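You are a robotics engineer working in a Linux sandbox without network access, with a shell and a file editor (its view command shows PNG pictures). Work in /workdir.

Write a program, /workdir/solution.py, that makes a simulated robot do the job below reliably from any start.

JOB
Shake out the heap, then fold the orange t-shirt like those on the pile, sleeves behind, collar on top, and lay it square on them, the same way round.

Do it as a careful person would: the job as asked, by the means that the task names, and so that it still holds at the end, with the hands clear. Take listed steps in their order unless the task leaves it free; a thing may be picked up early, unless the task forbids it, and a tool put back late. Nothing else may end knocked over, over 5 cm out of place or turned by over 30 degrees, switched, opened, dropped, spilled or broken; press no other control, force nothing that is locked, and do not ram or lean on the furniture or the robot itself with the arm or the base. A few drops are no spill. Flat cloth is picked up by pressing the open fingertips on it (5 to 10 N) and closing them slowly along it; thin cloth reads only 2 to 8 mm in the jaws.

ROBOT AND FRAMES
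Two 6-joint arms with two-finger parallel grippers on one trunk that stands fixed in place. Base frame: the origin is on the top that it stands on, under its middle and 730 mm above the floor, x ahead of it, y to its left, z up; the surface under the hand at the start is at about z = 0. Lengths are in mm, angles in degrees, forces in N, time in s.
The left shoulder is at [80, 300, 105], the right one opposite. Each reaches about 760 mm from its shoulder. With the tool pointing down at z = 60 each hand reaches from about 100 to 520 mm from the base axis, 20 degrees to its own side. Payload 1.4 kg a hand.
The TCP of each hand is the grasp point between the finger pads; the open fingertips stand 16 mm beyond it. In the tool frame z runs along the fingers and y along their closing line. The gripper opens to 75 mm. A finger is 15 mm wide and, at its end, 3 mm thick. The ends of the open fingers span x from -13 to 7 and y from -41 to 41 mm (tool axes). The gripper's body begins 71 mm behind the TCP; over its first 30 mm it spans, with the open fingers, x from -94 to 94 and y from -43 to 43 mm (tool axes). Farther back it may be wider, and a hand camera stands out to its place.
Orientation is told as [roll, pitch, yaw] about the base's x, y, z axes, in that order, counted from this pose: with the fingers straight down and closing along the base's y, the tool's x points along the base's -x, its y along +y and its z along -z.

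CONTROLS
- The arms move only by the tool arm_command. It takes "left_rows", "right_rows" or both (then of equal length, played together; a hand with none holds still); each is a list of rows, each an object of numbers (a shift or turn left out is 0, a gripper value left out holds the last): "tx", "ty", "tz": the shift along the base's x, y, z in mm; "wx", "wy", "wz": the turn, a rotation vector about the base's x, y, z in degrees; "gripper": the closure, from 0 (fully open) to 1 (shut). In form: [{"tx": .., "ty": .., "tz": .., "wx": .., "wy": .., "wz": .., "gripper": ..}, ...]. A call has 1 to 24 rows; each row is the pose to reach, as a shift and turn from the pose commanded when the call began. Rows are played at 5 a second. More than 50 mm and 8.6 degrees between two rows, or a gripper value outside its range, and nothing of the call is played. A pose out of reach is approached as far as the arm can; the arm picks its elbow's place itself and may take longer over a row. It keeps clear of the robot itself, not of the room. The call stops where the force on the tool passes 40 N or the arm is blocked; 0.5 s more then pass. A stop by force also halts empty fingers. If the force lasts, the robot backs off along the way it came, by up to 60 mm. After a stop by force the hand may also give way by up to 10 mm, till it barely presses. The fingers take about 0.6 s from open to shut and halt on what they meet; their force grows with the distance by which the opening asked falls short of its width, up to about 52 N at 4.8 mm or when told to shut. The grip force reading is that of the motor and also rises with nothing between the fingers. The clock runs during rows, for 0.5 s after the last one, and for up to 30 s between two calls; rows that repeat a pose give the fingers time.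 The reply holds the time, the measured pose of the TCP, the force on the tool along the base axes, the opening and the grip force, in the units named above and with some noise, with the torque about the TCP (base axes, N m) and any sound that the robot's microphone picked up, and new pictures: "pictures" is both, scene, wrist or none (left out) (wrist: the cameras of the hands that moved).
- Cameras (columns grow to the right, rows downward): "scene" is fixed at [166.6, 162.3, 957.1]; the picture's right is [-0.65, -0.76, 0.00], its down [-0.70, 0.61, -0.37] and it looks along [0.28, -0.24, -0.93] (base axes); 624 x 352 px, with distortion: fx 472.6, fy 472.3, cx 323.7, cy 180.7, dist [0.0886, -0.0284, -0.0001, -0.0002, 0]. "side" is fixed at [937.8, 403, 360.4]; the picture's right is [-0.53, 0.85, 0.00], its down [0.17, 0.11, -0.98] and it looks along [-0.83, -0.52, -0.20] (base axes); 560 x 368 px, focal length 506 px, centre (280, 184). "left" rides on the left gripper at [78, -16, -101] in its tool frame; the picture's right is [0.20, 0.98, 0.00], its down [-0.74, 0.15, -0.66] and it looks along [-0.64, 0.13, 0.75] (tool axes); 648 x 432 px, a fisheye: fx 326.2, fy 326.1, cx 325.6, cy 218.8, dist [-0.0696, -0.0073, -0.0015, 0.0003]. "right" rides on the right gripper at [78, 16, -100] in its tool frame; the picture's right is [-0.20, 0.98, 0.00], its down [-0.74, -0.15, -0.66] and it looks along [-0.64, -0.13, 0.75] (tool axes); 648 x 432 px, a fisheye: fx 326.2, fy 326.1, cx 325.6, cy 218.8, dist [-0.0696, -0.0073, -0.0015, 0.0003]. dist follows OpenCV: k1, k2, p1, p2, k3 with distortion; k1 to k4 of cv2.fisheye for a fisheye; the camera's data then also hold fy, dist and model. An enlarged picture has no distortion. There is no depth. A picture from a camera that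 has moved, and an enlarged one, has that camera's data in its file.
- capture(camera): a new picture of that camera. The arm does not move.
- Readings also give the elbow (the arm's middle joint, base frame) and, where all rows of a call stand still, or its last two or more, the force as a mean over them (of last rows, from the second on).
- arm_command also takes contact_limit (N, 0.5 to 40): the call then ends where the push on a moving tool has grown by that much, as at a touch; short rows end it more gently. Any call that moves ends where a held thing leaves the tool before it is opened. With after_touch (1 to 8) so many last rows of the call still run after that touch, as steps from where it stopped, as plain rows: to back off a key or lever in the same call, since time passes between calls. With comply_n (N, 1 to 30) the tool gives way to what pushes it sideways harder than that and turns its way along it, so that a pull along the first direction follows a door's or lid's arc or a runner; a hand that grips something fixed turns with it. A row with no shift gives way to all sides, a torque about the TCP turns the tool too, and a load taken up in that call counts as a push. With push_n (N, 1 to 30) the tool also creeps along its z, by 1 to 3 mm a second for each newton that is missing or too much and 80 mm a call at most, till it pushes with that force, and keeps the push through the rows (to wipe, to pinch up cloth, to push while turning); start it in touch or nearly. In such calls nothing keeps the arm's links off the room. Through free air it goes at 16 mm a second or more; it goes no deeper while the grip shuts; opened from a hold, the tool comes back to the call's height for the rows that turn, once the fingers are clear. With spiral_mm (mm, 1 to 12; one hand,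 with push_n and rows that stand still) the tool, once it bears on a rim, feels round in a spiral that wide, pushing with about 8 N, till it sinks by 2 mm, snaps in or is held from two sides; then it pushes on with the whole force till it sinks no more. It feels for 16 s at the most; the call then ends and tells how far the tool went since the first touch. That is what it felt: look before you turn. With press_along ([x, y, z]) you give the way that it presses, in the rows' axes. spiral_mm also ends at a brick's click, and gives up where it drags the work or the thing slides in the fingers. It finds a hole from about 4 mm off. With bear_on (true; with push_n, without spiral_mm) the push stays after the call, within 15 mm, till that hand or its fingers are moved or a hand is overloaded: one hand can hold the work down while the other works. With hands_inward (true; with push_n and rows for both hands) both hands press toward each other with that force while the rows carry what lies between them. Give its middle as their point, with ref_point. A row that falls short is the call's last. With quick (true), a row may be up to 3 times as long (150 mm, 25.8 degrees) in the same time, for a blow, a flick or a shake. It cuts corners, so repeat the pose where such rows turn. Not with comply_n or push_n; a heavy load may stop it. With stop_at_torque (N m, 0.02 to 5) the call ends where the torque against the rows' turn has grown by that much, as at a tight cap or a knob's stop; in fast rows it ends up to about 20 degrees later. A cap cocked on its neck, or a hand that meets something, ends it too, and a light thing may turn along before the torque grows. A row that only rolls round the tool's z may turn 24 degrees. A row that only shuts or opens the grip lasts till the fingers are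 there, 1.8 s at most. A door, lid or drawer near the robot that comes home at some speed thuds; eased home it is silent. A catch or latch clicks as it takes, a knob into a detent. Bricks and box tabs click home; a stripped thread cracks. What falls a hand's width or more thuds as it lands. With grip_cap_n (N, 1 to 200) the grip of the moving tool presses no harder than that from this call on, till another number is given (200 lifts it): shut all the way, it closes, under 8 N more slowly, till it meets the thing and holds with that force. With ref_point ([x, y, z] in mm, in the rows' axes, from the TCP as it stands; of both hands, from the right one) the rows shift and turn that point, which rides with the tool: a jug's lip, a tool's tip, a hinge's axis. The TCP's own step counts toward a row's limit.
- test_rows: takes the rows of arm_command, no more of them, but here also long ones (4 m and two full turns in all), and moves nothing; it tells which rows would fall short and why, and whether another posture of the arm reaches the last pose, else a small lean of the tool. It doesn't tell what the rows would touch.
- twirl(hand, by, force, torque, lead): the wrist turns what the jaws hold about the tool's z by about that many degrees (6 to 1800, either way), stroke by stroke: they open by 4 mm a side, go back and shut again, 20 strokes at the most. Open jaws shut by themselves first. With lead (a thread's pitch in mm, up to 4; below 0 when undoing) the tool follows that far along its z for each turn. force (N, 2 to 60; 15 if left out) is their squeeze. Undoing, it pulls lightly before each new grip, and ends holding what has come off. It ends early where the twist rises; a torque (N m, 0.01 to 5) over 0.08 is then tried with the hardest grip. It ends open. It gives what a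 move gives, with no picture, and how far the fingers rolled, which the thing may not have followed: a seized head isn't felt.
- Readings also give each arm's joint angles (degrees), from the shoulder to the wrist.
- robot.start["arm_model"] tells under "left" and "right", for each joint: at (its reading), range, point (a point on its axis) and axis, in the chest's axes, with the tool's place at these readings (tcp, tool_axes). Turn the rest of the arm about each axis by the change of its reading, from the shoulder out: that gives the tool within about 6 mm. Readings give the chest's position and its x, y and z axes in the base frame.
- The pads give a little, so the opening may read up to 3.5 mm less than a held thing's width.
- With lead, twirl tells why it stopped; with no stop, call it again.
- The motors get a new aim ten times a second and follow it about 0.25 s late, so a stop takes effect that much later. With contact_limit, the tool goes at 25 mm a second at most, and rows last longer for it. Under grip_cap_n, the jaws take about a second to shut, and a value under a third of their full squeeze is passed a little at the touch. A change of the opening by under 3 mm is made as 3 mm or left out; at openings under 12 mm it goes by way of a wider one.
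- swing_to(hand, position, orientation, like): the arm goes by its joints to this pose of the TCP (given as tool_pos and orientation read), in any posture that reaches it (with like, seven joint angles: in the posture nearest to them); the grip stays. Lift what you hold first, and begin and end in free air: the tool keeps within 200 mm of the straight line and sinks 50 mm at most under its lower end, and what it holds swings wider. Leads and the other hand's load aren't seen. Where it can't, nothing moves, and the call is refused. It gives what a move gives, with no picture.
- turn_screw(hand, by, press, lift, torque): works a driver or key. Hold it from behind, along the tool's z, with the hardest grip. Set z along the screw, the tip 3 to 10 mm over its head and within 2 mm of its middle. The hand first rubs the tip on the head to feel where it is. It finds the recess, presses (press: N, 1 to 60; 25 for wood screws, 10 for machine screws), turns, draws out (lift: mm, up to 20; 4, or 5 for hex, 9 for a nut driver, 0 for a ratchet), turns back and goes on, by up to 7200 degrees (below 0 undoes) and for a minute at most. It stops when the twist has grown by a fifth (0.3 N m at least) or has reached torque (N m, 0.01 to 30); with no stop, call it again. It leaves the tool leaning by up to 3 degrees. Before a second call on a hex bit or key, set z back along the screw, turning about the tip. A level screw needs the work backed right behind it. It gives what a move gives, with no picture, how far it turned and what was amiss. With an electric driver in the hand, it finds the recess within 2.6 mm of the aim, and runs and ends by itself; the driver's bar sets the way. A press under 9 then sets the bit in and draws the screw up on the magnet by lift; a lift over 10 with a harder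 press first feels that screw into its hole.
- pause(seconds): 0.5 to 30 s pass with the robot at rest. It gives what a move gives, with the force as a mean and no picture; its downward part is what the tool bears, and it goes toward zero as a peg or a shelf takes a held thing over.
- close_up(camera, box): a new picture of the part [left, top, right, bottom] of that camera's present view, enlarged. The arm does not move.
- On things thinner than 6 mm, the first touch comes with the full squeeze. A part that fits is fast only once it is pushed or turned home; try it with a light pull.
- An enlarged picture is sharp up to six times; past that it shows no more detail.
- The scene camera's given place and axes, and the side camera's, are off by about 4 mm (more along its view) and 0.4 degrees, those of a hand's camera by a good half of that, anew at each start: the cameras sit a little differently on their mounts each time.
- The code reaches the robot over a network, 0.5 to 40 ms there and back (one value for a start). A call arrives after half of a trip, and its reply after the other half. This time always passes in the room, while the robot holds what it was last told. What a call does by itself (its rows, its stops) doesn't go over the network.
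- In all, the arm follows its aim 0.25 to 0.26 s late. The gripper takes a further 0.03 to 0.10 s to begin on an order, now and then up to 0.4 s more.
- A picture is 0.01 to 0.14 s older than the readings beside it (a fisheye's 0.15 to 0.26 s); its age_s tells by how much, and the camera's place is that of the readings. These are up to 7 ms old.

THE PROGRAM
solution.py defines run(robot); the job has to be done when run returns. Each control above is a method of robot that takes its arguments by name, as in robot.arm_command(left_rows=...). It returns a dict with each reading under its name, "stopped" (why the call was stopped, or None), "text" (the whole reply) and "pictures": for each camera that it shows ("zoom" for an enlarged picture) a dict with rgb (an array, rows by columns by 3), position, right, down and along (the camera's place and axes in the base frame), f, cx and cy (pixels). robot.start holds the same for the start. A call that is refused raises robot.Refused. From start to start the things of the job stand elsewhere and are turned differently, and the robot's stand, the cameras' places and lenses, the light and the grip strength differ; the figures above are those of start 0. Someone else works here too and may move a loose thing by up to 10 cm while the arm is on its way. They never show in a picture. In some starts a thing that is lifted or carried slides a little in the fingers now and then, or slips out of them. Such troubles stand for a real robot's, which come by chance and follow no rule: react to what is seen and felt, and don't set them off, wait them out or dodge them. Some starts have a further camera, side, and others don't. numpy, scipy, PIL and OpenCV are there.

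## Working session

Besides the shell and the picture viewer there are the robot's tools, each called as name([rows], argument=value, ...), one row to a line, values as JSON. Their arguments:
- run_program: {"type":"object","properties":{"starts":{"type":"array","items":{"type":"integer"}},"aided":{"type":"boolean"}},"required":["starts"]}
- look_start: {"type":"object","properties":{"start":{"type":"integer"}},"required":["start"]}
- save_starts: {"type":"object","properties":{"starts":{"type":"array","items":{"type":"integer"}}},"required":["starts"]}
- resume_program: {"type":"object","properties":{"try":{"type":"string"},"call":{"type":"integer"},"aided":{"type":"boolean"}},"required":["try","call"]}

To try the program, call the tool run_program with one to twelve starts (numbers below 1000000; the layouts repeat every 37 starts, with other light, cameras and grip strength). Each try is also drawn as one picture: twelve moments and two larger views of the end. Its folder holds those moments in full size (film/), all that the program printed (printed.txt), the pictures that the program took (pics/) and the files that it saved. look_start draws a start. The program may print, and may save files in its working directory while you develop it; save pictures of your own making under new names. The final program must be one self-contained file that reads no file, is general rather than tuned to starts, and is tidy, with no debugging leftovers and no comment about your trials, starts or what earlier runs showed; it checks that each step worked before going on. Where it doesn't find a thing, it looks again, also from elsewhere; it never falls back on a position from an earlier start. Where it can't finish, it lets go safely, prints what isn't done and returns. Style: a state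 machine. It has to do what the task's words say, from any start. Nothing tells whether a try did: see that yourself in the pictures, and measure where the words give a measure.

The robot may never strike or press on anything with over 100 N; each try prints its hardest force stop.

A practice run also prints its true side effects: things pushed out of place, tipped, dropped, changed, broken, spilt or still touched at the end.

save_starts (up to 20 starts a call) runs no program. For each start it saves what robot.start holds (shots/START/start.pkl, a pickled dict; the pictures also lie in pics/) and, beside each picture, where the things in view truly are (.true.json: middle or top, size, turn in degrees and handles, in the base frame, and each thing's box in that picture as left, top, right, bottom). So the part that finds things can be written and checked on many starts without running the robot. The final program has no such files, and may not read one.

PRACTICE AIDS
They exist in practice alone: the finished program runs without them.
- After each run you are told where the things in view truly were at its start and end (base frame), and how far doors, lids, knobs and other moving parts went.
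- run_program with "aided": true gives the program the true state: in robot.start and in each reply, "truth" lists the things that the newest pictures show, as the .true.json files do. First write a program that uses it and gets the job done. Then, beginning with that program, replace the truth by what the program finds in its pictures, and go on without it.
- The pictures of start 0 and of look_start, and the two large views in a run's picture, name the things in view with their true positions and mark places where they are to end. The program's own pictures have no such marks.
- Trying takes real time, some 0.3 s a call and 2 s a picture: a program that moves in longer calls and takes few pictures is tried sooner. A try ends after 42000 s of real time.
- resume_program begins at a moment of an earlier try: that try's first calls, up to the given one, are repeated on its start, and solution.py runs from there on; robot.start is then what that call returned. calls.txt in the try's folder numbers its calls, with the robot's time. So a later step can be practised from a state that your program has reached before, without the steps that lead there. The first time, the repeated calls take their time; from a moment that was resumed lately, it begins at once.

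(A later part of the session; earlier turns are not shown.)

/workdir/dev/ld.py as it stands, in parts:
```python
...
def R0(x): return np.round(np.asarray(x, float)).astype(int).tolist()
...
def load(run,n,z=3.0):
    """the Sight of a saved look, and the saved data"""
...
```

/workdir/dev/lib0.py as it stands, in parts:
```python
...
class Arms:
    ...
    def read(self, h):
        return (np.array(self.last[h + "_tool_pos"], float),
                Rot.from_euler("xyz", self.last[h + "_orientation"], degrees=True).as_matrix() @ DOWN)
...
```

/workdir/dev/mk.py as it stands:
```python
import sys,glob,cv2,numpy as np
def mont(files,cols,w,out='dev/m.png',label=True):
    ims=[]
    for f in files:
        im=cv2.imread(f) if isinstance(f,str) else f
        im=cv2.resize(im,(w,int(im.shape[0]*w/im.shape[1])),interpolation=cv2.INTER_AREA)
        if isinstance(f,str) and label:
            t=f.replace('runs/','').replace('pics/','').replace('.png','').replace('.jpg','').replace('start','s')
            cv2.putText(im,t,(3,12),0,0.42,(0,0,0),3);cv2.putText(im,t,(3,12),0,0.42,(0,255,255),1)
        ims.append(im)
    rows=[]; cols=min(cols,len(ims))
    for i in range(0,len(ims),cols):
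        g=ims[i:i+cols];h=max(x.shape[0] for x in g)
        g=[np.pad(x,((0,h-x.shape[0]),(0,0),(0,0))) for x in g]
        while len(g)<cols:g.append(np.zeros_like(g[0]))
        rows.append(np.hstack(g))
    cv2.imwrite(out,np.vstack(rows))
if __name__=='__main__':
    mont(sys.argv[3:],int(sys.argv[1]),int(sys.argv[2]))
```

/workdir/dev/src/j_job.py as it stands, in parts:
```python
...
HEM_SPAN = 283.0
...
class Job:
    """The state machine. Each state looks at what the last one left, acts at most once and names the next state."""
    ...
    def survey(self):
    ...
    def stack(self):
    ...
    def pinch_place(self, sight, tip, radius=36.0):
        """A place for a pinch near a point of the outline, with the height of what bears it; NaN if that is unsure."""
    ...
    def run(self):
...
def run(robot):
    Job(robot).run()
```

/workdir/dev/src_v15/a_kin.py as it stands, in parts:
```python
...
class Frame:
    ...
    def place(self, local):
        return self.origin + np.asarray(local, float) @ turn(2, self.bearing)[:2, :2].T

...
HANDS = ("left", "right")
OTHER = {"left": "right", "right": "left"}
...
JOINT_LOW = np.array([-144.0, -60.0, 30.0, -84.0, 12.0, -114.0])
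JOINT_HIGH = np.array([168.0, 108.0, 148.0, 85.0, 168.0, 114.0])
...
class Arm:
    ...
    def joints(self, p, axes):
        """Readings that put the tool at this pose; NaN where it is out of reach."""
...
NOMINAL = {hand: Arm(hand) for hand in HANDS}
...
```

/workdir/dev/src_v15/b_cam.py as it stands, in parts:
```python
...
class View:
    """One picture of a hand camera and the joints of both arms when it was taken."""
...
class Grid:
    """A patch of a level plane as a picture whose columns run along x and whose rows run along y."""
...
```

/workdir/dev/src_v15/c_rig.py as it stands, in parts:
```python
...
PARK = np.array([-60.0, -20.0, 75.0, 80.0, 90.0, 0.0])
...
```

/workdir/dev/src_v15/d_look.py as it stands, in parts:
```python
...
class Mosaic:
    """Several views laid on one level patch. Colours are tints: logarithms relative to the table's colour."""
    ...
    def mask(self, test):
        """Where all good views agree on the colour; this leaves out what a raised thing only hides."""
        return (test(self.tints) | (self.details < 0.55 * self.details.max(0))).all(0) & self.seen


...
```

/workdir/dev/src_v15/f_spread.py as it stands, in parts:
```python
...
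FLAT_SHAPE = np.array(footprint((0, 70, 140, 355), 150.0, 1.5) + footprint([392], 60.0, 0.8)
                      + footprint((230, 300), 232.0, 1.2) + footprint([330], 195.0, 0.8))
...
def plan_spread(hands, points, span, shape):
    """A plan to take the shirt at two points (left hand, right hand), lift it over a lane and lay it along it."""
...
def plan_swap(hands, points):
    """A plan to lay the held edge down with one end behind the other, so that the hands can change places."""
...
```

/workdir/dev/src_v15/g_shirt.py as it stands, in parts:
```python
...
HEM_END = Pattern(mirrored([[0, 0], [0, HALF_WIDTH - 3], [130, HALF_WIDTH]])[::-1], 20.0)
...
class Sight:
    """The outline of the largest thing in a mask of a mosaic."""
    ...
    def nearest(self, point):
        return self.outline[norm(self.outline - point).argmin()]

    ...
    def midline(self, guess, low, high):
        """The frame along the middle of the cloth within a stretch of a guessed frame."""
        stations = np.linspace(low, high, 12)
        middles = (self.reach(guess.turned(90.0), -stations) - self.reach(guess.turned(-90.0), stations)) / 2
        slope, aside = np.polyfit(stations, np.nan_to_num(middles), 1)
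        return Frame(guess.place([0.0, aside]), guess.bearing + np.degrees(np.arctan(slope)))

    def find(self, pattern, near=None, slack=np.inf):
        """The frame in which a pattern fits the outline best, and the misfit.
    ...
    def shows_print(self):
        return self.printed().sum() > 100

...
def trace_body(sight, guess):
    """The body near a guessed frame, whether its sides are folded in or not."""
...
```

View /workdir/dev/m.png

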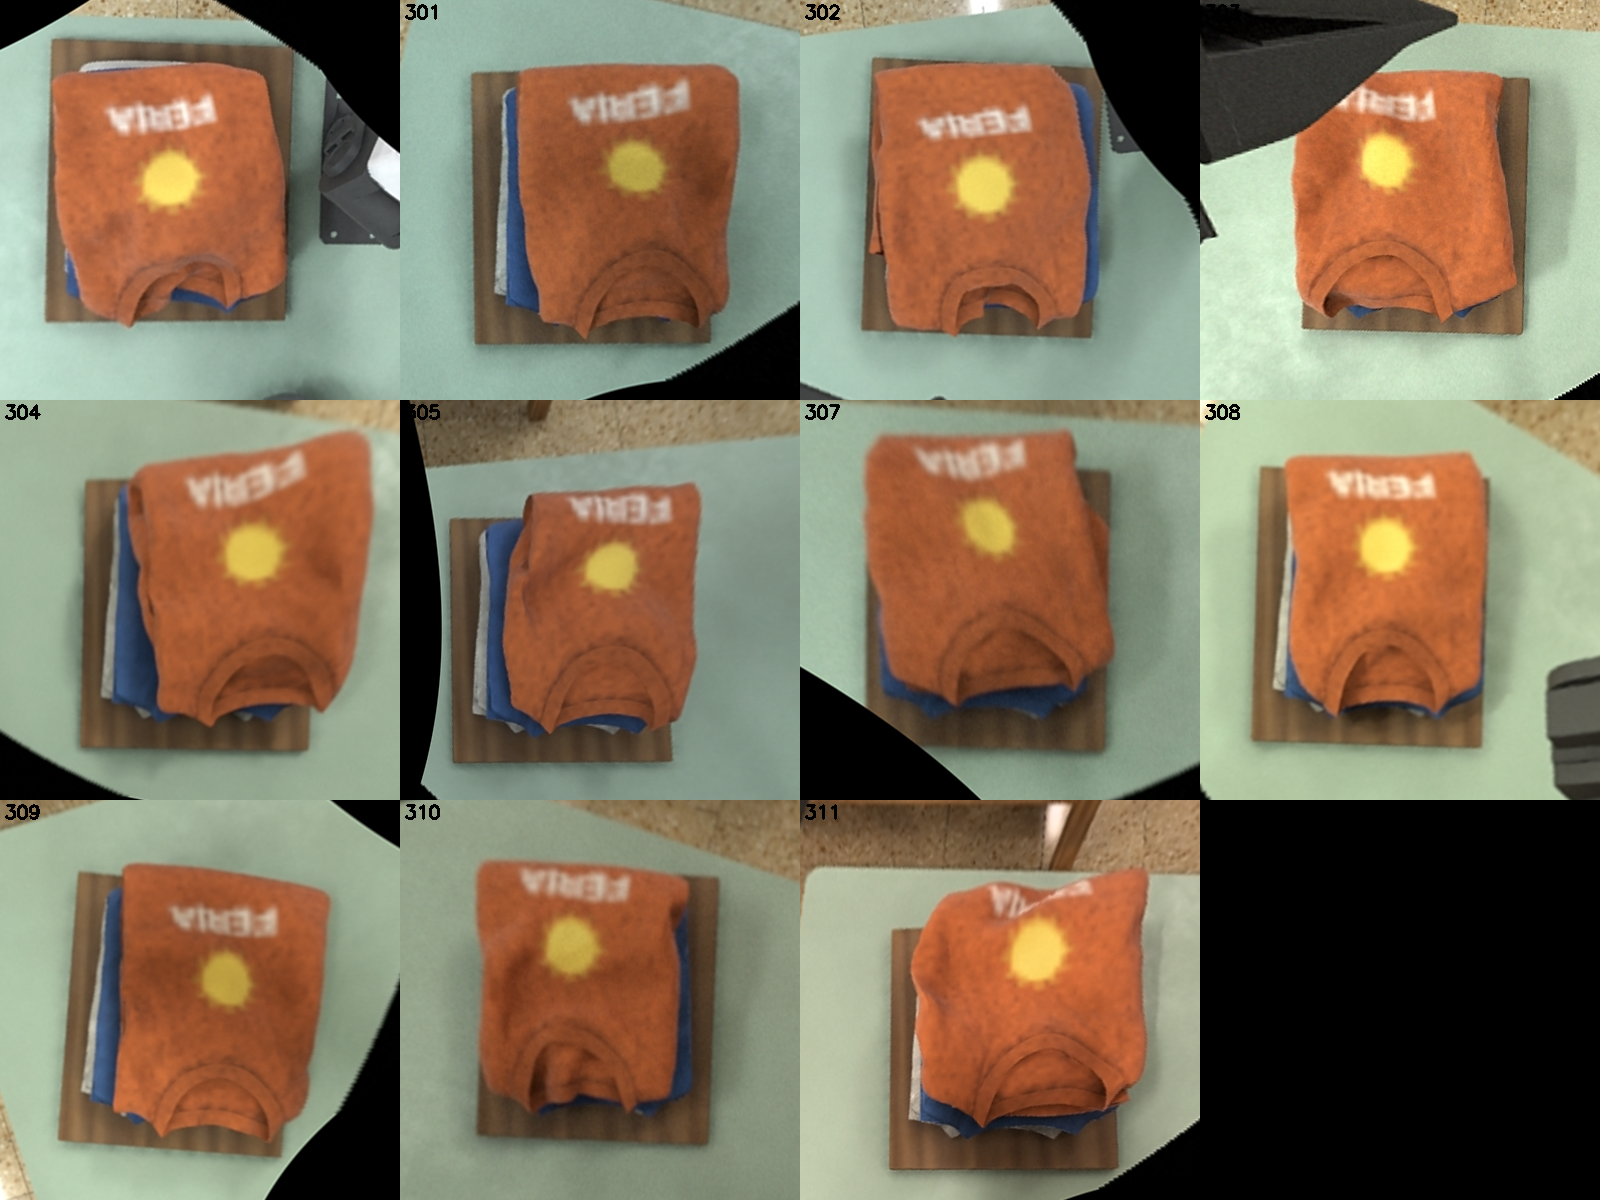

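```bash
cd /workdir; cat > dev/t61.py <<'EOF'
import sys,glob,cv2,json,os,numpy as np
def pics(d): return sorted([f for f in glob.glob(d+'/pics/*.png') if f.endswith(('left.png','right.png'))],key=lambda f:int(os.path.basename(f).split('_')[0]))
def rect(f,c,half,n,z,rot=0.):
    J=json.load(open(f[:-3]+'json')); a=np.linspace(half,-half,n); U,V=np.meshgrid(a,a,indexing='ij'); co,si=np.cos(rot),np.sin(rot)
    P=np.stack([c[0]+co*U-si*V,c[1]+si*U+co*V,0*U+z],-1)-J['position']; Q=P@np.array([J['right'],J['down'],J['along']]).T
    r=np.hypot(Q[...,0],Q[...,1]); t=np.arctan2(r,Q[...,2]); k=J['dist']; td=t*(1+k[0]*t**2+k[1]*t**4+k[2]*t**6+k[3]*t**8)
    return cv2.remap(cv2.imread(f),(J['f']*td*Q[...,0]/r+J['cx']).astype('f4'),(J['fy']*td*Q[...,1]/r+J['cy']).astype('f4'),cv2.INTER_CUBIC)
def blob(im):
    f=im.astype('f4')+4; m=((np.log(f[...,2]/f[...,1])>.45)&(f[...,2]>90)).astype('u1'); m=cv2.morphologyEx(m,cv2.MORPH_OPEN,np.ones((5,5)))
    n,l,s,c=cv2.connectedComponentsWithStats(m)
    if n<2: return 0,np.array([0.,0.])
    i=1+s[1:,4].argmax(); return s[i,4],c[i]
def sheet(ims,cols):
    while len(ims)%cols: ims.append(0*ims[0])
    cv2.imwrite('/workdir/dev/m.png',np.vstack([np.hstack(ims[i:i+cols]) for i in range(0,len(ims),cols)]))
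if __name__=='__main__':
    PILES={300:(-116,261,92),301:(483,217,10),302:(125,-533,172),303:(372,154,0),304:(421,155,8),305:(343,277,0),307:(400,144,-2),308:(388,208,28),309:(473,203,-24),310:(412,163,20),311:(393,203,2)}
    ims=[]
    for s,(x,y,b) in PILES.items():
        fs=pics(f'/workdir/runs/{sys.argv[1]}_start{s}')[-4:]; b=np.radians(b)
        def score(f):
            J=json.load(open(f[:-3]+'json')); return np.hypot(J['position'][0]-x,J['position'][1]-y)+J['position'][2]+3000*(rect(f,(x,y),125,50,58,b).sum(-1)<130).mean()
        f=min(fs,key=score); p=rect(f,(x,y),175,400,58,b); cv2.putText(p,str(s),(4,18),0,.6,(0,0,0),2); ims.append(p)
    sheet(ims,4)
EOF
python3 dev/t61.py 097 && echo ok
```

```text
ok
```

View /workdir/dev/m.png

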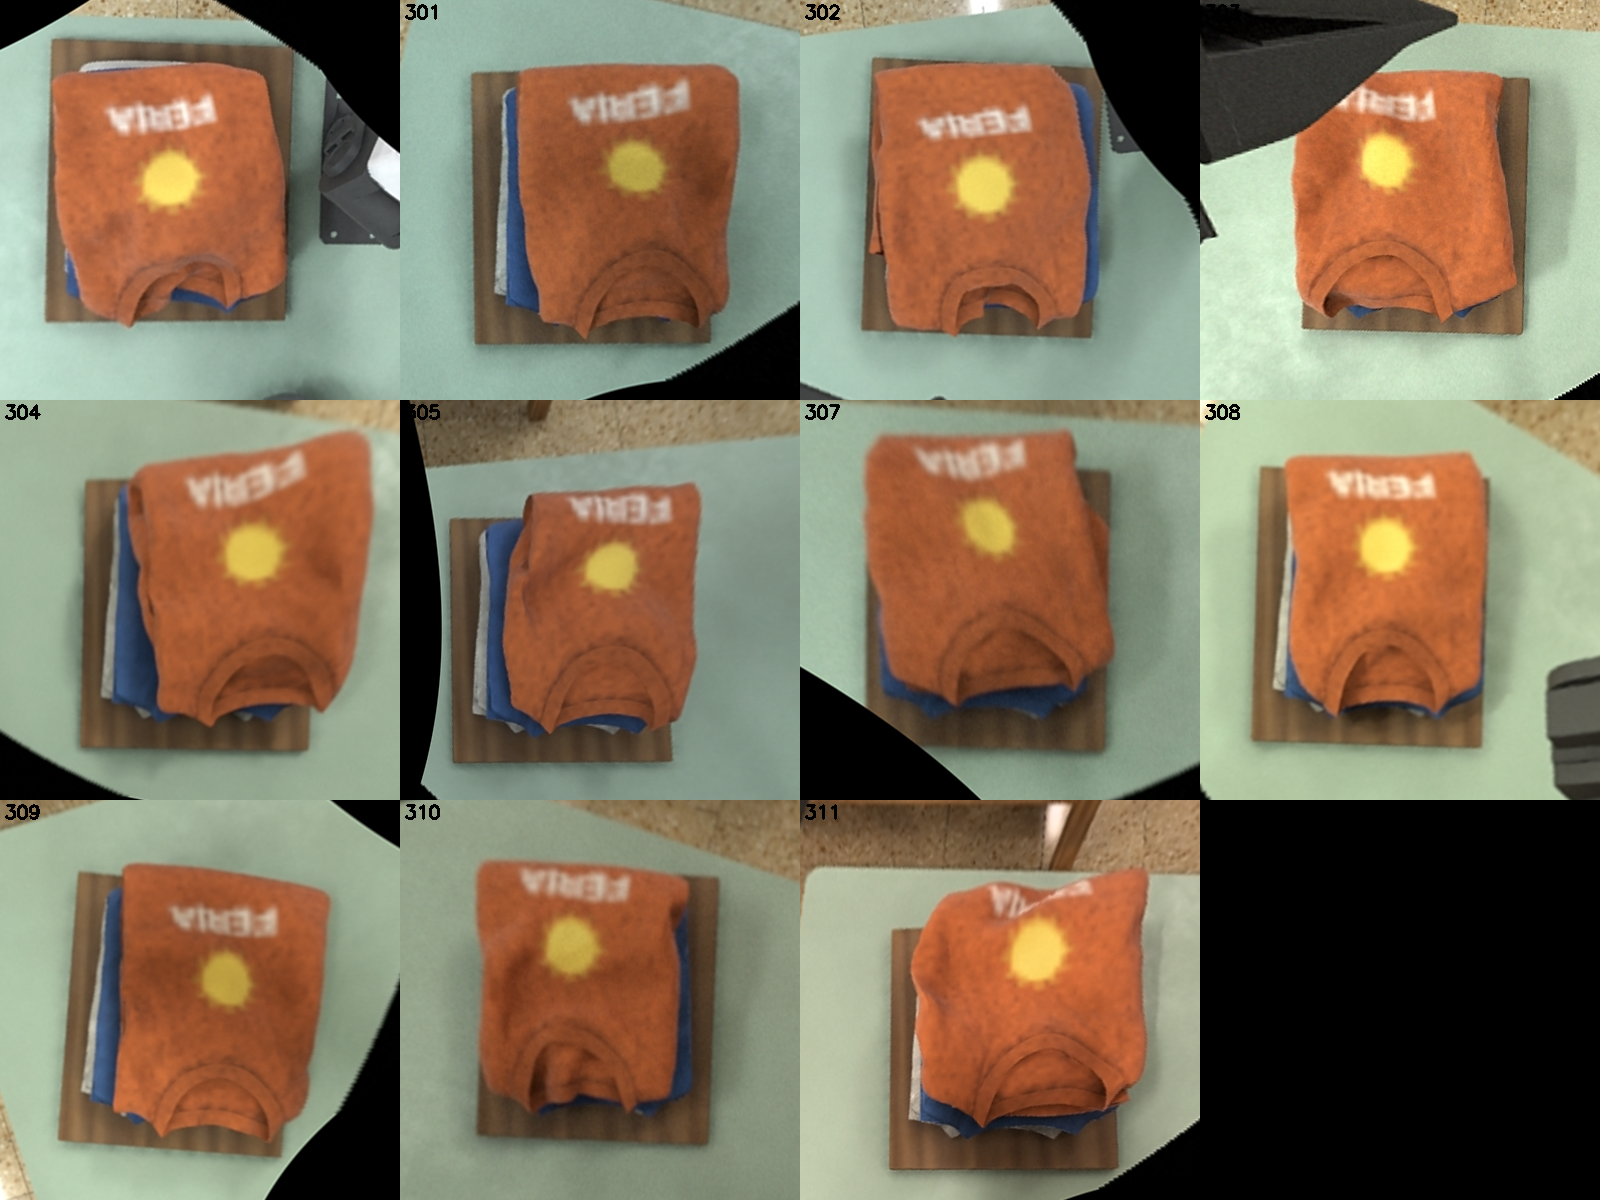

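```bash
cd /workdir; ls -l --time-style=full-iso runs/097_start*/printed.txt | awk '{print $7,$9}'; ls -l --time-style=full-iso runs/097_start306/pics | sed -n '2p' ; cat > dev/t62.py <<'EOF'
exec(open('/workdir/dev/t61.py').read().split("if __name__")[0])
fs=pics('/workdir/runs/'+sys.argv[1]); num=lambda f:int(os.path.basename(f).split('_')[0])
groups=[[fs[0]]]
for a,b in zip(fs,fs[1:]):
    if num(b)-num(a)>4: groups.append([])
    groups[-1].append(b)
print(len(groups)); lo,hi,cols,W=map(int,sys.argv[2:6]); c=(400,-230); ims=[]
for i,g in list(enumerate(groups))[lo:hi]:
    f=max(g[-5:],key=lambda f:blob(rect(f,c,330,100,3))[0]); p=rect(f,c,330,W,3); cv2.putText(p,'%d #%d'%(i,num(f)),(4,14),0,.45,(255,255,255),2);cv2.putText(p,'%d #%d'%(i,num(f)),(4,14),0,.45,(0,0,0),1); ims.append(p)
sheet(ims,cols)
EOF
python3 dev/t62.py 097_start306 0 48 8 200
```

```text
11:24:24.281472923 runs/097_start300/printed.txt
11:01:57.105416101 runs/097_start301/printed.txt
11:48:00.417532653 runs/097_start302/printed.txt
11:44:34.801523981 runs/097_start303/printed.txt
11:06:33.353427753 runs/097_start304/printed.txt
11:25:56.649476819 runs/097_start305/printed.txt
14:04:26.813186709 runs/097_start306/printed.txt
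11:19:03.113459377 runs/097_start307/printed.txt
11:09:09.165434325 runs/097_start308/printed.txt
11:35:47.749501751 runs/097_start309/printed.txt
11:03:59.565421267 runs/097_start310/printed.txt
10:59:19.001409433 runs/097_start311/printed.txt
-rw-r--r-- 1 agent agent    274 1970-01-01 00:00:00.000000000 +0000 000_left.json
83
```

View /workdir/dev/m.png

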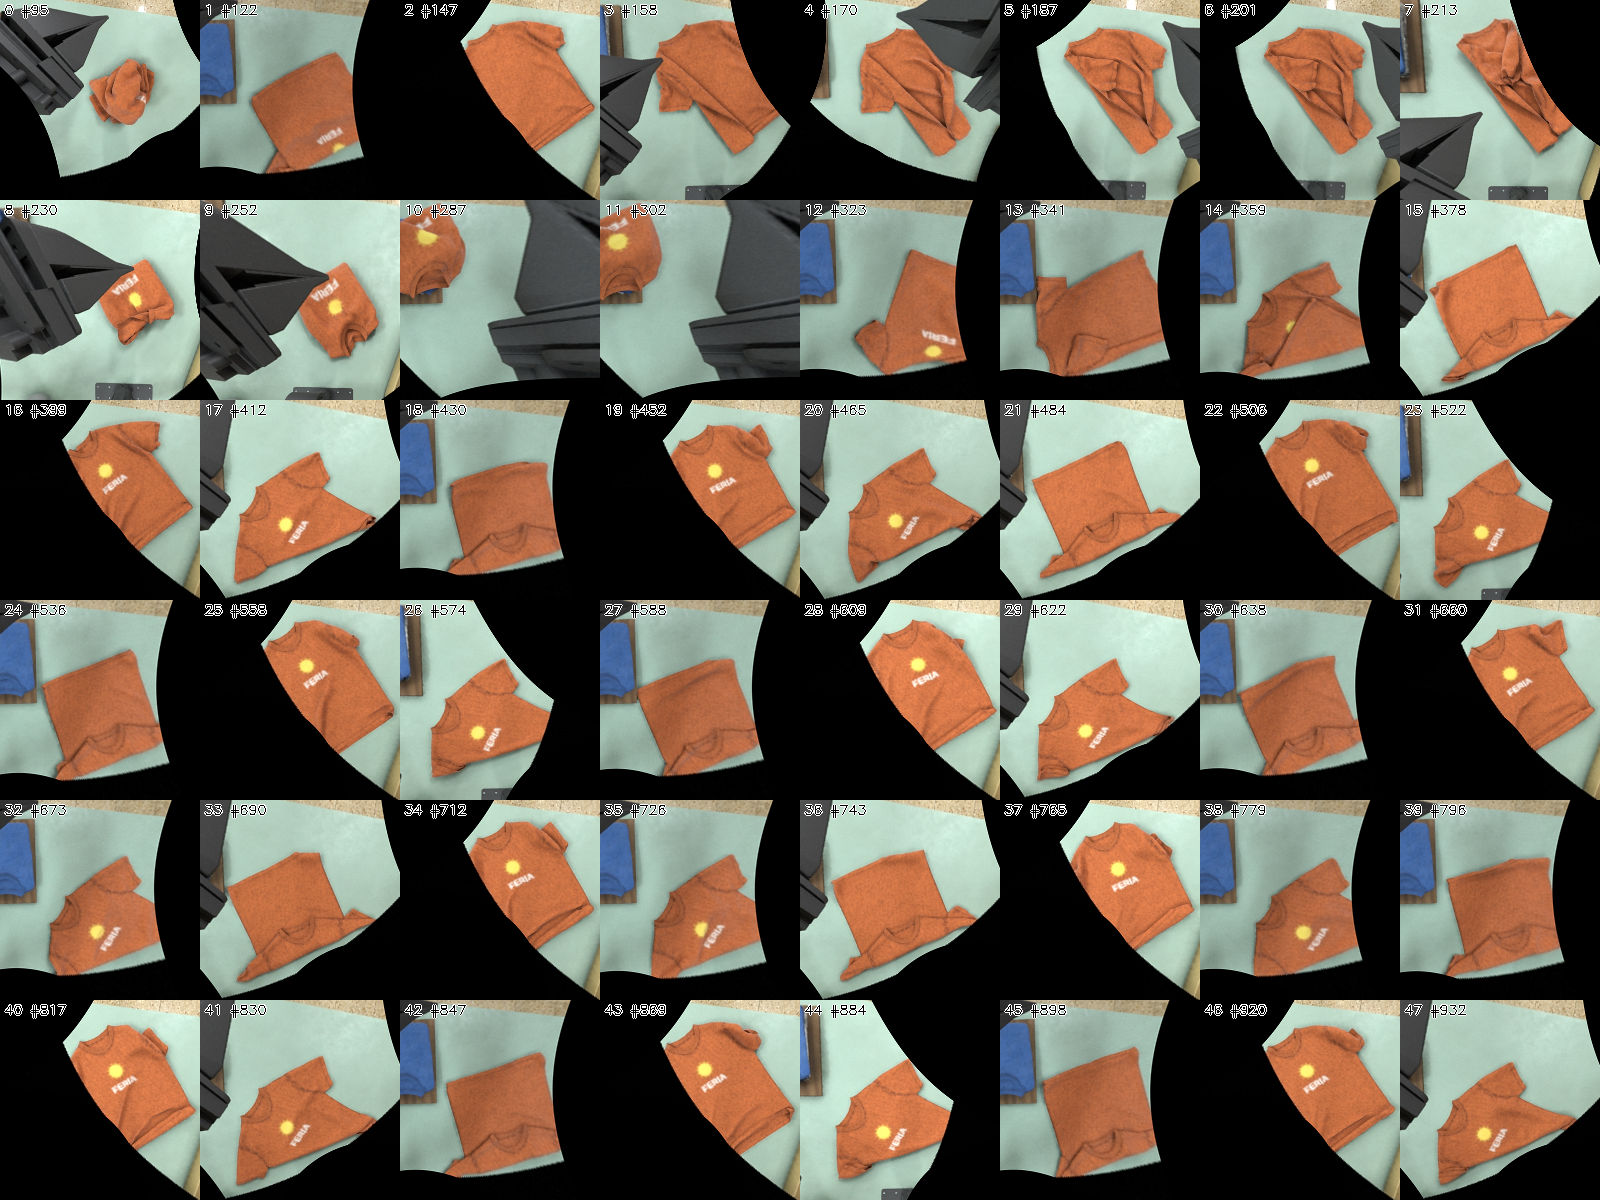

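```bash
cd /workdir/dev; cat src/b_cam.py; cat t6.py | head -20
```

```text
# ---------------------------------------------------------------- hand cameras

class Camera:
    """The fisheye on one hand: its lens, its seat on the tool and the part of the picture that the hand leaves free."""

    def __init__(self, reply, hand):
        picture = reply["pictures"][hand]
        p, axes = read_pose(reply, hand)
        self.seat = axes.T @ (np.asarray(picture["position"]) - p)
        self.axes = Rotation.from_matrix(axes.T @ np.stack([picture[k] for k in ("right", "down", "along")], 1))
        self.focal = np.array([picture["f"], picture["fy"]])
        self.centre = np.array([picture["cx"], picture["cy"]]) - 0.5
        self.lens = np.r_[np.asarray(picture["dist"])[::-1], 1.0]

    def place(self, arm, q):
        p, axes = arm.pose(q)
        seated = Rotation.from_rotvec(arm.camera_turn, degrees=True) * self.axes
        return p + axes @ (self.seat + arm.camera_shift), axes @ seated.as_matrix()

    def pixels(self, local):
        across = np.hypot(local[..., 0], local[..., 1]) + 1e-6
        theta = np.minimum(np.arctan2(across, local[..., 2]), 1.4)
        scale = theta * np.polyval(self.lens.astype(local.dtype), theta * theta) / across
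        return local[..., :2] * scale[..., None] * self.focal.astype(local.dtype) + self.centre.astype(local.dtype)

    def rays(self, pixels):
        flat = (pixels - self.centre) / self.focal
        theta = bent = norm(flat)
        for _ in range(8):
            theta = bent / np.polyval(self.lens, theta * theta)
        return at_height(unit(flat) * np.sin(theta)[..., None], np.cos(theta))

    def margin(self, pixels):
        """How many pixels inside the picture and clear of the shut fingers these lie."""
        u, v = np.abs(pixels[..., 0] - self.centre[0]), pixels[..., 1]
        return np.minimum.reduce([v - 2, 318 - np.hypot(u, v - self.centre[1]), 0.62 * (150 + 1.25 * u - v), 320 - v])


@dataclass
class View:
    """One picture of a hand camera and the joints of both arms when it was taken."""
    hand: str
    rgb: np.ndarray
    joints: dict


def hidden(origin, points, balls, radii):
    """Whether one of the balls is in the way from origin (..., 3) to each of the points (n, 3)."""
    sights, centres = unit(points - origin[..., None, :]), balls - origin[..., None, :]
    grazing = np.sqrt(np.maximum(norm(centres) ** 2 - radii ** 2, 0.0))
    return (sights @ np.swapaxes(centres, -1, -2) > grazing[..., None, :]).any(-1)


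def sighting(rig, hand, joints, points):
    """For a hand's camera: its place, the pixels of these points, and how many pixels clear each one is."""
    camera, arm = rig.cameras[hand], rig.arms[hand]
    origin, axes = camera.place(arm, joints[hand])
    pixels = camera.pixels(((points - origin[..., None, :]) @ axes).astype(np.float32))
    others = np.vstack([rig.arms[OTHER[hand]].balls(joints[OTHER[hand]])[2:], MAST_BALLS])
    blocked = hidden(origin, points, arm.balls(joints[hand])[..., LONG_LINKS, :], BALL_RADII[LONG_LINKS] + 4)
    blocked |= hidden(origin, points, others, np.r_[np.maximum(BALL_RADII[2:] + 4, 28), MAST_RADII])
    return origin, pixels, np.where(blocked, -1.0, camera.margin(pixels))


class Grid:
    """A patch of a level plane as a picture whose columns run along x and whose rows run along y."""

    def __init__(self, points, border, step):
        points = np.reshape(points, (-1, 2))
        self.low, self.step = points.min(0) - border, step
        ticks = [np.arange(low, high + step / 2, step) for low, high in zip(self.low, points.max(0) + border)]
        self.points = np.stack(np.meshgrid(*ticks), -1)
        self.shape, self.spots = self.points.shape[:2], self.points.reshape(-1, 2)

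    def cells(self, xy):
        return (np.asarray(xy)[..., :2] - self.low) / self.step

    def sample(self, image, xy):
        cells = np.clip(np.rint(np.nan_to_num(self.cells(xy))), 0, np.array(self.shape[::-1]) - 1).astype(int)
        return image[cells[..., 1], cells[..., 0]]

    def fill(self, polygon):
        corners = np.rint(8 * self.cells(polygon)).astype(np.int32)
        return cv2.fillPoly(np.zeros(self.shape, np.uint8), [corners], 1, shift=3) > 0

    def hull(self, points):
        return self.fill(cv2.convexHull(np.float32(points))[:, 0])

    def outline(self, mask):
        """The border of the largest blob, or None."""
        borders = cv2.findContours(mask.astype(np.uint8), cv2.RETR_EXTERNAL, cv2.CHAIN_APPROX_NONE)[0]
        return max(borders, key=cv2.contourArea)[:, 0] * self.step + self.low if borders else None

    def picture(self, rig, view, z):
        """A view laid on this patch at height z, and its pixels to the mm (zero where it shows nothing)."""
        points = at_height(self.spots, z)
        origin, pixels, margin = sighting(rig, view.hand, view.joints, points)
        detail = rig.cameras[view.hand].focal[0] * (origin[2] - z) / norm(points - origin) ** 2
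        rgb = cv2.remap(view.rgb, pixels.reshape(*self.shape, 2), None, cv2.INTER_LINEAR)
        return rgb.astype(np.float32), np.where(margin > 0, detail, 0.0).reshape(self.shape)


# ---------------------------------------------------------------- self-calibration

# Expected size of: six joint offsets, the shift of the arm's foot, the camera's shift and its turn.
ERROR_SIZES = np.array([0.5, 0.4, 0.5, 2.5, 2.0, 3.0, 1.2, 1.2, 1.2, 1.6, 1.6, 1.6, 0.25, 0.25, 0.25])
# The marks are the ends of the dark plates on which the arms stand, each with the way it points along y.
MARKS = [(np.array([60.0, foot + 75.0 * way]), way) for foot in (300.0, -300.0) for way in (1, -1)]
PLATE_Z = 2.0


def find_marks(rig, view, reach):
    """The marks that show within reach of where they are expected, each with the pixel that shows it."""
    for mark, way in MARKS:
        grid, core = Grid(mark, 48.0 + reach, 1.0), Grid(mark, np.array([48.0, 40.0]), 1.0)
        if sighting(rig, view.hand, view.joints, at_height([mark], PLATE_Z))[2][0] < 5:
            continue
        across, along = np.moveaxis(core.points - mark, -1, 0)
        pattern = cv2.GaussianBlur(((np.abs(across) > 36) | (way * along > 25)).astype(np.float32), (0, 0), 1.5)
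        rgb, detail = grid.picture(rig, view, PLATE_Z)
        used = (way * along > -15).astype(np.float32)
        scores = np.nan_to_num(cv2.matchTemplate(rgb[..., 1], pattern, cv2.TM_CCOEFF_NORMED, mask=used), posinf=0.0)
        _, score, _, corner = cv2.minMaxLoc(scores)
        seen = grid.low + corner + mark - core.low
        if score > 0.8 and grid.sample(detail, seen) > 0.15:
            yield at_height(mark, PLATE_Z), sighting(rig, view.hand, view.joints, at_height([seen], PLATE_Z))[1][0]


def calibrate(rig, hand, views):
    """Fit an arm's errors to where its camera sees the marks; gives the number of sightings that agree."""
    camera, x, agreeing = rig.cameras[hand], np.zeros(len(ERROR_SIZES)), 0
    for reach, tolerances in ((60.0, (30, 15, 8, 5, 3, 3)), (20.0, (3, 2, 2)), (12.0, (2, 2))):
        found = [(v.joints[hand], *pair) for v in views if v.hand == hand for pair in find_marks(rig, v, reach)]
        if not found:
            return 0
        joints, marks, pixels = map(np.array, zip(*found))

        def misses(scaled):
            origins, axes = camera.place(Arm(hand, scaled * ERROR_SIZES), joints)
            return (camera.pixels(np.einsum("ni,nij->nj", marks - origins, axes)) - pixels).ravel()

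        for tolerance in tolerances:
            miss = misses(x)
            slopes = np.stack([(misses(x + 1e-3 * step) - miss) / 1e-3 for step in np.eye(len(x))], 1)
            weighted = slopes.T * np.repeat(1.5 / (1.0 + (norm(miss.reshape(-1, 2)) / tolerance) ** 2), 2)
            x -= np.linalg.solve(weighted @ slopes + np.eye(len(x)), weighted @ miss + x)
        rig.arms[hand] = Arm(hand, x * ERROR_SIZES)
        agreeing = int((norm(misses(x).reshape(-1, 2)) < 2.5).sum())
    return agreeing


exec(open('/workdir/dev/ld.py').read())
def survey_of(s): return sorted(glob.glob(f'/workdir/runs/0[1-9]*_start{s}/survey.pkl'))[-1].split('/')[-2]
def pile_of(run): b=pickle.load(open(f'/workdir/runs/{run}/survey.pkl','rb'))['truth']['folded blue t-shirt']; return Frame(np.array(b['centre'][:2]),wrap(b['yaw']-88.7))
def fake_packet(f): g=f.ahead(240).turned(180); return Packet(fake_sight(g.place([[0,96],[0,-96],[225,-88],[225,88]])),g,225.,180.,np.array([88.,88.]))
b=lambda p: p and ' '.join(f'{h}{a[:2]}{e}{c:.0f}'.replace(' ','') for h,a,e,c in sorted(brief(p)))
def setup(s):
    r=survey_of(s); H=hands_of(r); l=next(find_lanes(H.table,283.,FLAT_SHAPE)); return H,pile_of(r),l,Frame(l.end-35*heading(l.bearing),l.bearing)
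def one(s):
    H,pile,l,f=setup(s); B=fake_body(f); c=lambda p:p and int(cost_of(p)); P=fake_packet(f)
    d=plan_double(H,fake_body(f,78.)); st=plan_carry(H,P,pile) or plan_ferry(H,P,pile)
    print(s,R0(l.end),int(l.bearing),int(l.run),d and R0(f.local(d['left'].stroke.way[0])),b(d),'|',b(st),st and [int(np.max(r.stroke.slant)) for h,r in sorted(st.items())],'brush',b(plan_brush(H,P.frame,22.)),'in',int(H.table.grid.sample(H.table.inland,B.sight.outline).min()),'cl',int(H.table.grid.sample(H.table.clearance,B.sight.outline).min()),flush=True)
def each(one):
    import multiprocessing as mp
    with mp.Pool(2) as p: p.map(one,[int(a) for a in sys.argv[1:]] or range(37),1)
if __name__=='__main__': each(one)
```

save_starts(starts=[300,301,302,303,304,305,306,307,308,309,310,311])

```text
shots/300: start.pkl, pics/000_scene.true.json, pics/000_right.true.json, pics/000_left.true.json, pics/000_side.true.json
shots/301: start.pkl, pics/000_scene.true.json, pics/000_right.true.json, pics/000_left.true.json, pics/000_side.true.json
shots/302: start.pkl, pics/000_scene.true.json, pics/000_right.true.json, pics/000_left.true.json, pics/000_side.true.json
shots/303: start.pkl, pics/000_scene.true.json, pics/000_right.true.json, pics/000_left.true.json, pics/000_side.true.json
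shots/304: start.pkl, pics/000_scene.true.json, pics/000_right.true.json, pics/000_left.true.json, pics/000_side.true.json
shots/305: start.pkl, pics/000_scene.true.json, pics/000_right.true.json, pics/000_left.true.json, pics/000_side.true.json
shots/306: start.pkl, pics/000_scene.true.json, pics/000_right.true.json, pics/000_left.true.json, pics/000_side.true.json
shots/307: start.pkl, pics/000_scene.true.json, pics/000_right.true.json, pics/000_left.true.json, pics/000_side.true.json
shots/308: start.pkl, pics/000_scene.true.json, pics/000_right.true.json, pics/000_left.true.json, pics/000_side.true.json
shots/309: start.pkl, pics/000_scene.true.json, pics/000_right.true.json, pics/000_left.true.json, pics/000_side.true.json
shots/310: start.pkl, pics/000_scene.true.json, pics/000_right.true.json, pics/000_left.true.json, pics/000_side.true.json
shots/311: start.pkl, pics/000_scene.true.json, pics/000_right.true.json, pics/000_left.true.json, pics/000_side.true.json
```

```bash
cd /workdir/dev; cat ld.py; cat > rp.py <<'EOF'
"""replay of a final-build run from its pictures"""
exec(open('/workdir/dev/t61.py').read().split("if __name__")[0]); _sheet=sheet; _rect=rect
exec(open('/workdir/dev/ld.py').read())
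import types
num=lambda f:int(os.path.basename(f).split('_')[0])
def groups_of(run):
    fs=[f for f in pics('/workdir/runs/'+run) if num(f)>0]; G=[[fs[0]]]
    for a,b in zip(fs,fs[1:]):
        if num(b)-num(a)>4: G.append([])
        G[-1].append(b)
    return G
def view_of(rig,f):
    hand=f.split('_')[-1][:-4]; J=json.load(open(f[:-3]+'json')); cam=rig.cameras[hand]
    axes=Rotation.from_matrix(np.array([J['right'],J['down'],J['along']]).T).as_matrix()@cam.axes.as_matrix().T; p=np.array(J['position'])-axes@cam.seat
    JOINT_LOW[:]-=9; JOINT_HIGH[:]+=9; q=NOMINAL[hand].joints(p,axes); JOINT_LOW[:]+=9; JOINT_HIGH[:]-=9
    return View(hand,np.ascontiguousarray(cv2.imread(f)[...,::-1]),{hand:q,OTHER[hand]:PARK})
def job_of(run):
    s=int(run.split('start')[1]); start=pickle.load(open(f'/workdir/shots/{s}/start.pkl','rb')); job=Job(types.SimpleNamespace(start=start)); G=groups_of(run)
    feed=[view_of(job.rig,f) for f in G[0]]; print('nan',sum(np.isnan(v.joints[v.hand]).any() for v in feed))
    job.rig.photograph=lambda h,q: feed.pop(0); job.survey(); job.rig.aim=dict.fromkeys(HANDS,PARK); return job,G
def sight_of(job,fs,z=3.,around=((150,-550),(650,100))):
    m=Mosaic(job.eyes,[view_of(job.rig,f) for f in fs],Grid(np.array(around,float),100.,2.),z); return Sight(m,m.mask(is_orange))
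EOF
cat > t63.py <<'EOF'
exec(open('/workdir/dev/rp.py').read())
job,G=job_of('097_start306'); print(job.pile)
for i in (16,19,22,25,28,31,18,21,24):
    s=sight_of(job,G[i]); hem,mis=s.find(HEM_END); body=trace_body(s,s.midline(hem,30.,190.))
    corners=np.array([job.pinch_place(s,s.nearest(hem.place([-5.,side*160.])),32.) for side in ((-1,1) if s.shows_print() else (1,-1))])
    t=time.time(); a=plan_spread(job.hands,corners,HEM_SPAN,FLAT_SHAPE); w=plan_swap(job.hands,corners[::-1])
    print(i,len(G[i]),R0(hem.origin),int(hem.bearing),'%.1f'%mis,s.shows_print(),int(body.length),R0(corners),bool(a),w and w[1],'%.0fs'%(time.time()-t),flush=True)
EOF
timeout 550 python3 t63.py
```

```text
import glob,pickle,sys,time,json
sys.path.insert(0,'/workdir/dev')
exec(compile(''.join(open(f).read() for f in sorted(glob.glob('/workdir/dev/src/*.py'))),'src','exec'))
from fake import Fake
from mk import mont
np.set_printoptions(precision=1,suppress=True,linewidth=200)
def R0(x): return np.round(np.asarray(x, float)).astype(int).tolist()
def unpack(vs): return [View(h,cv2.imdecode(b,1)[...,::-1].copy(),j) for h,b,j in vs]
def rig_of(start):
    f=Fake(globals()); f.start=start; return Rig(f)
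def top(im): return np.ascontiguousarray(np.swapaxes(im,0,1)[::-1,::-1,::-1]).clip(0,255).astype('u1')
def rect(t): return np.array(t['centre'][:2])+np.array([[1,1],[1,-1],[-1,-1],[-1,1]])*t['size'][:2]/2@turn(2,t['yaw'])[:2,:2].T
def truth0(s):
    T={}
    for f in glob.glob(f'/workdir/shots/{s%37}/pics/*.true.json'):
        for t in json.load(open(f))['things']: T[t['name']]=t
    return T
def show(tint): return top(np.exp(tint)*[140,168,146])
_S={}
def load(run,n,z=3.0):
    """the Sight of a saved look, and the saved data"""
    import os
    D=pickle.load(open(f'/workdir/runs/{run}/look{n:02d}.pkl','rb'))
    if run not in _S:
        f=f'/workdir/runs/{run}/survey.pkl'
        S=pickle.load(open(f if os.path.exists(f) else glob.glob('/workdir/runs/*_start'+run.split('start')[1].split('_')[0]+'/survey.pkl')[-1],'rb')); _S[run]=rig_of(S['start'])
    rig=_S[run]; rig.arms={h:Arm(h,e) for h,e in D['errors'].items()}
    eyes=Eyes.__new__(Eyes); eyes.rig=rig; eyes.table_colour=D['colour']; D['eyes']=eyes
    m=Mosaic(eyes,unpack(D['views']),Grid(D['outline'],150.,2.),z); return Sight(m,m.mask(is_orange)),D
def hands_of(run):
    S=pickle.load(open(f'/workdir/runs/{run}/survey.pkl','rb'))
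    rig=rig_of(S['start']); rig.arms={h:Arm(h,e) for h,e in S['errors'].items()}; tb=Table(); eyes=Eyes.__new__(Eyes); eyes.rig=rig; eyes.table_colour=S['colour']; tb.chart(eyes,unpack(S['views'])); return Hands(rig,tb)
def att(r, i):
    k = np.nanargmin(np.abs(r.choices[i] - r.postures[i]).sum(1)); return (int(wrap(TWIST[k] - 90, 180)), int(LEAN[k]), int(ROLL[k]))
def brief(plan): return plan and [(h[0], att(r, 2), att(r, -4), round(float(r.cost), 1)) for h, r in plan.items()]
def fake_sight(poly):
    class M: pass
    m=M(); m.grid=Grid(poly,150.,2.); m.seen=np.ones(m.grid.shape,bool); return Sight(m,m.grid.fill(poly))
def fake_body(f,half=150.):
    H=np.array([[0,150],[245,150],[225,195],[320,235],[375,150],[415,55],[402,0]],float); H[:,1]=np.minimum(H[:,1],half) if half<150 else H[:,1]
    return Body(fake_sight(f.place(np.vstack([H,H[::-1]*[1,-1]]))),f,402.,1.)
def fake_packet(f):
    g=Frame(f.place([208,0]),f.bearing); return Packet(fake_sight(g.place([[0,92],[0,-92],[204,-90],[204,90]])),g,204.,184.)
nan 0Traceback (most recent call last):
  File "/workdir/dev/t63.py", line 2, in <module>
    job,G=job_of('097_start306'); print(job.pile)
          ~~~~~~^^^^^^^^^^^^^^^^
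  File "<string>", line 20, in job_of
  File "src", line 1653, in survey
  File "src", line 606, in survey
  File "numpy/random/_generator.pyx", line 1098, in numpy.random._generator.Generator.uniform
  File "numpy/random/_common.pyx", line 635, in numpy.random._common.cont
  File "numpy/random/_common.pyx", line 433, in numpy.random._common.check_constraint
ValueError: high - low < 0
```

```bash
cd /workdir/dev; sed -i 's/job.survey(); job.rig.aim/job.visits[State.SURVEY]=1; job.survey(); job.rig.aim/' rp.py; timeout 550 python3 t63.py
```

```text
nan 0
Frame(origin=array([516.9, 101. ]), bearing=np.float64(3.9441307785620268))
16 3 [262, -412] 41 2.6 True 381 [[364, -504, 0], [178, -298, 0]] False None 10s
19 3 [256, -409] 33 4.0 True 376 [[346, -514, 0], [180, -282, 0]] False None 10s
22 3 [244, -422] 32 3.4 True 410 [[330, -524, 0], [180, -294, 0]] False None 10s
25 3 [252, -418] 37 3.0 True 409 [[348, -510, 0], [178, -296, 0]] False None 10s
28 3 [262, -414] 33 4.4 True 382 [[352, -516, 0], [188, -284, 0]] False None 10s
31 3 [256, -408] 36 3.6 True 377 [[352, -510, 0], [182, -286, 0]] False None 10s
18 3 [498, -198] -166 4.7 False 300 [[504, -338, 0], [442, -74, 0]] False Lane(end=array([315., -60.]), bearing=np.float64(-90.0), run=250.0) 3s
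21 3 [503, -177] -154 3.6 False 304 [[546, -308, 0], [430, -60, 0]] False Lane(end=array([315., -60.]), bearing=np.float64(-90.0), run=250.0) 2s
24 3 [502, -164] -157 4.0 False 308 [[544, -296, 0], [436, -44, 0]] False Lane(end=array([315., -60.]), bearing=np.float64(-90.0), run=250.0) 3s
```

```bash
cd /workdir/dev; cat > t64.py <<'EOF'
exec(open('/workdir/dev/t61.py').read().split("if __name__")[0])
P={302:(125,-533,172),304:(421,155,8),311:(393,203,2)}
ims=[]
for s,(x,y,b) in P.items():
    for f in pics(f'/workdir/runs/097_start{s}')[-4:]: ims.append(rect(f,(x,y),175,320,68,np.radians(b)))
    im=cv2.imread(sorted(glob.glob(f'/workdir/runs/097_start{s}/film/*.png'))[-1]); a,c=blob(im); r=int(max(a,900)**.5*1.1)
    ims.append(cv2.resize(cv2.getRectSubPix(im,(2*r,2*r),tuple(c)),(320,320),interpolation=cv2.INTER_CUBIC))
sheet(ims,5)
EOF
python3 t64.py && echo ok
```

```text
ok
```

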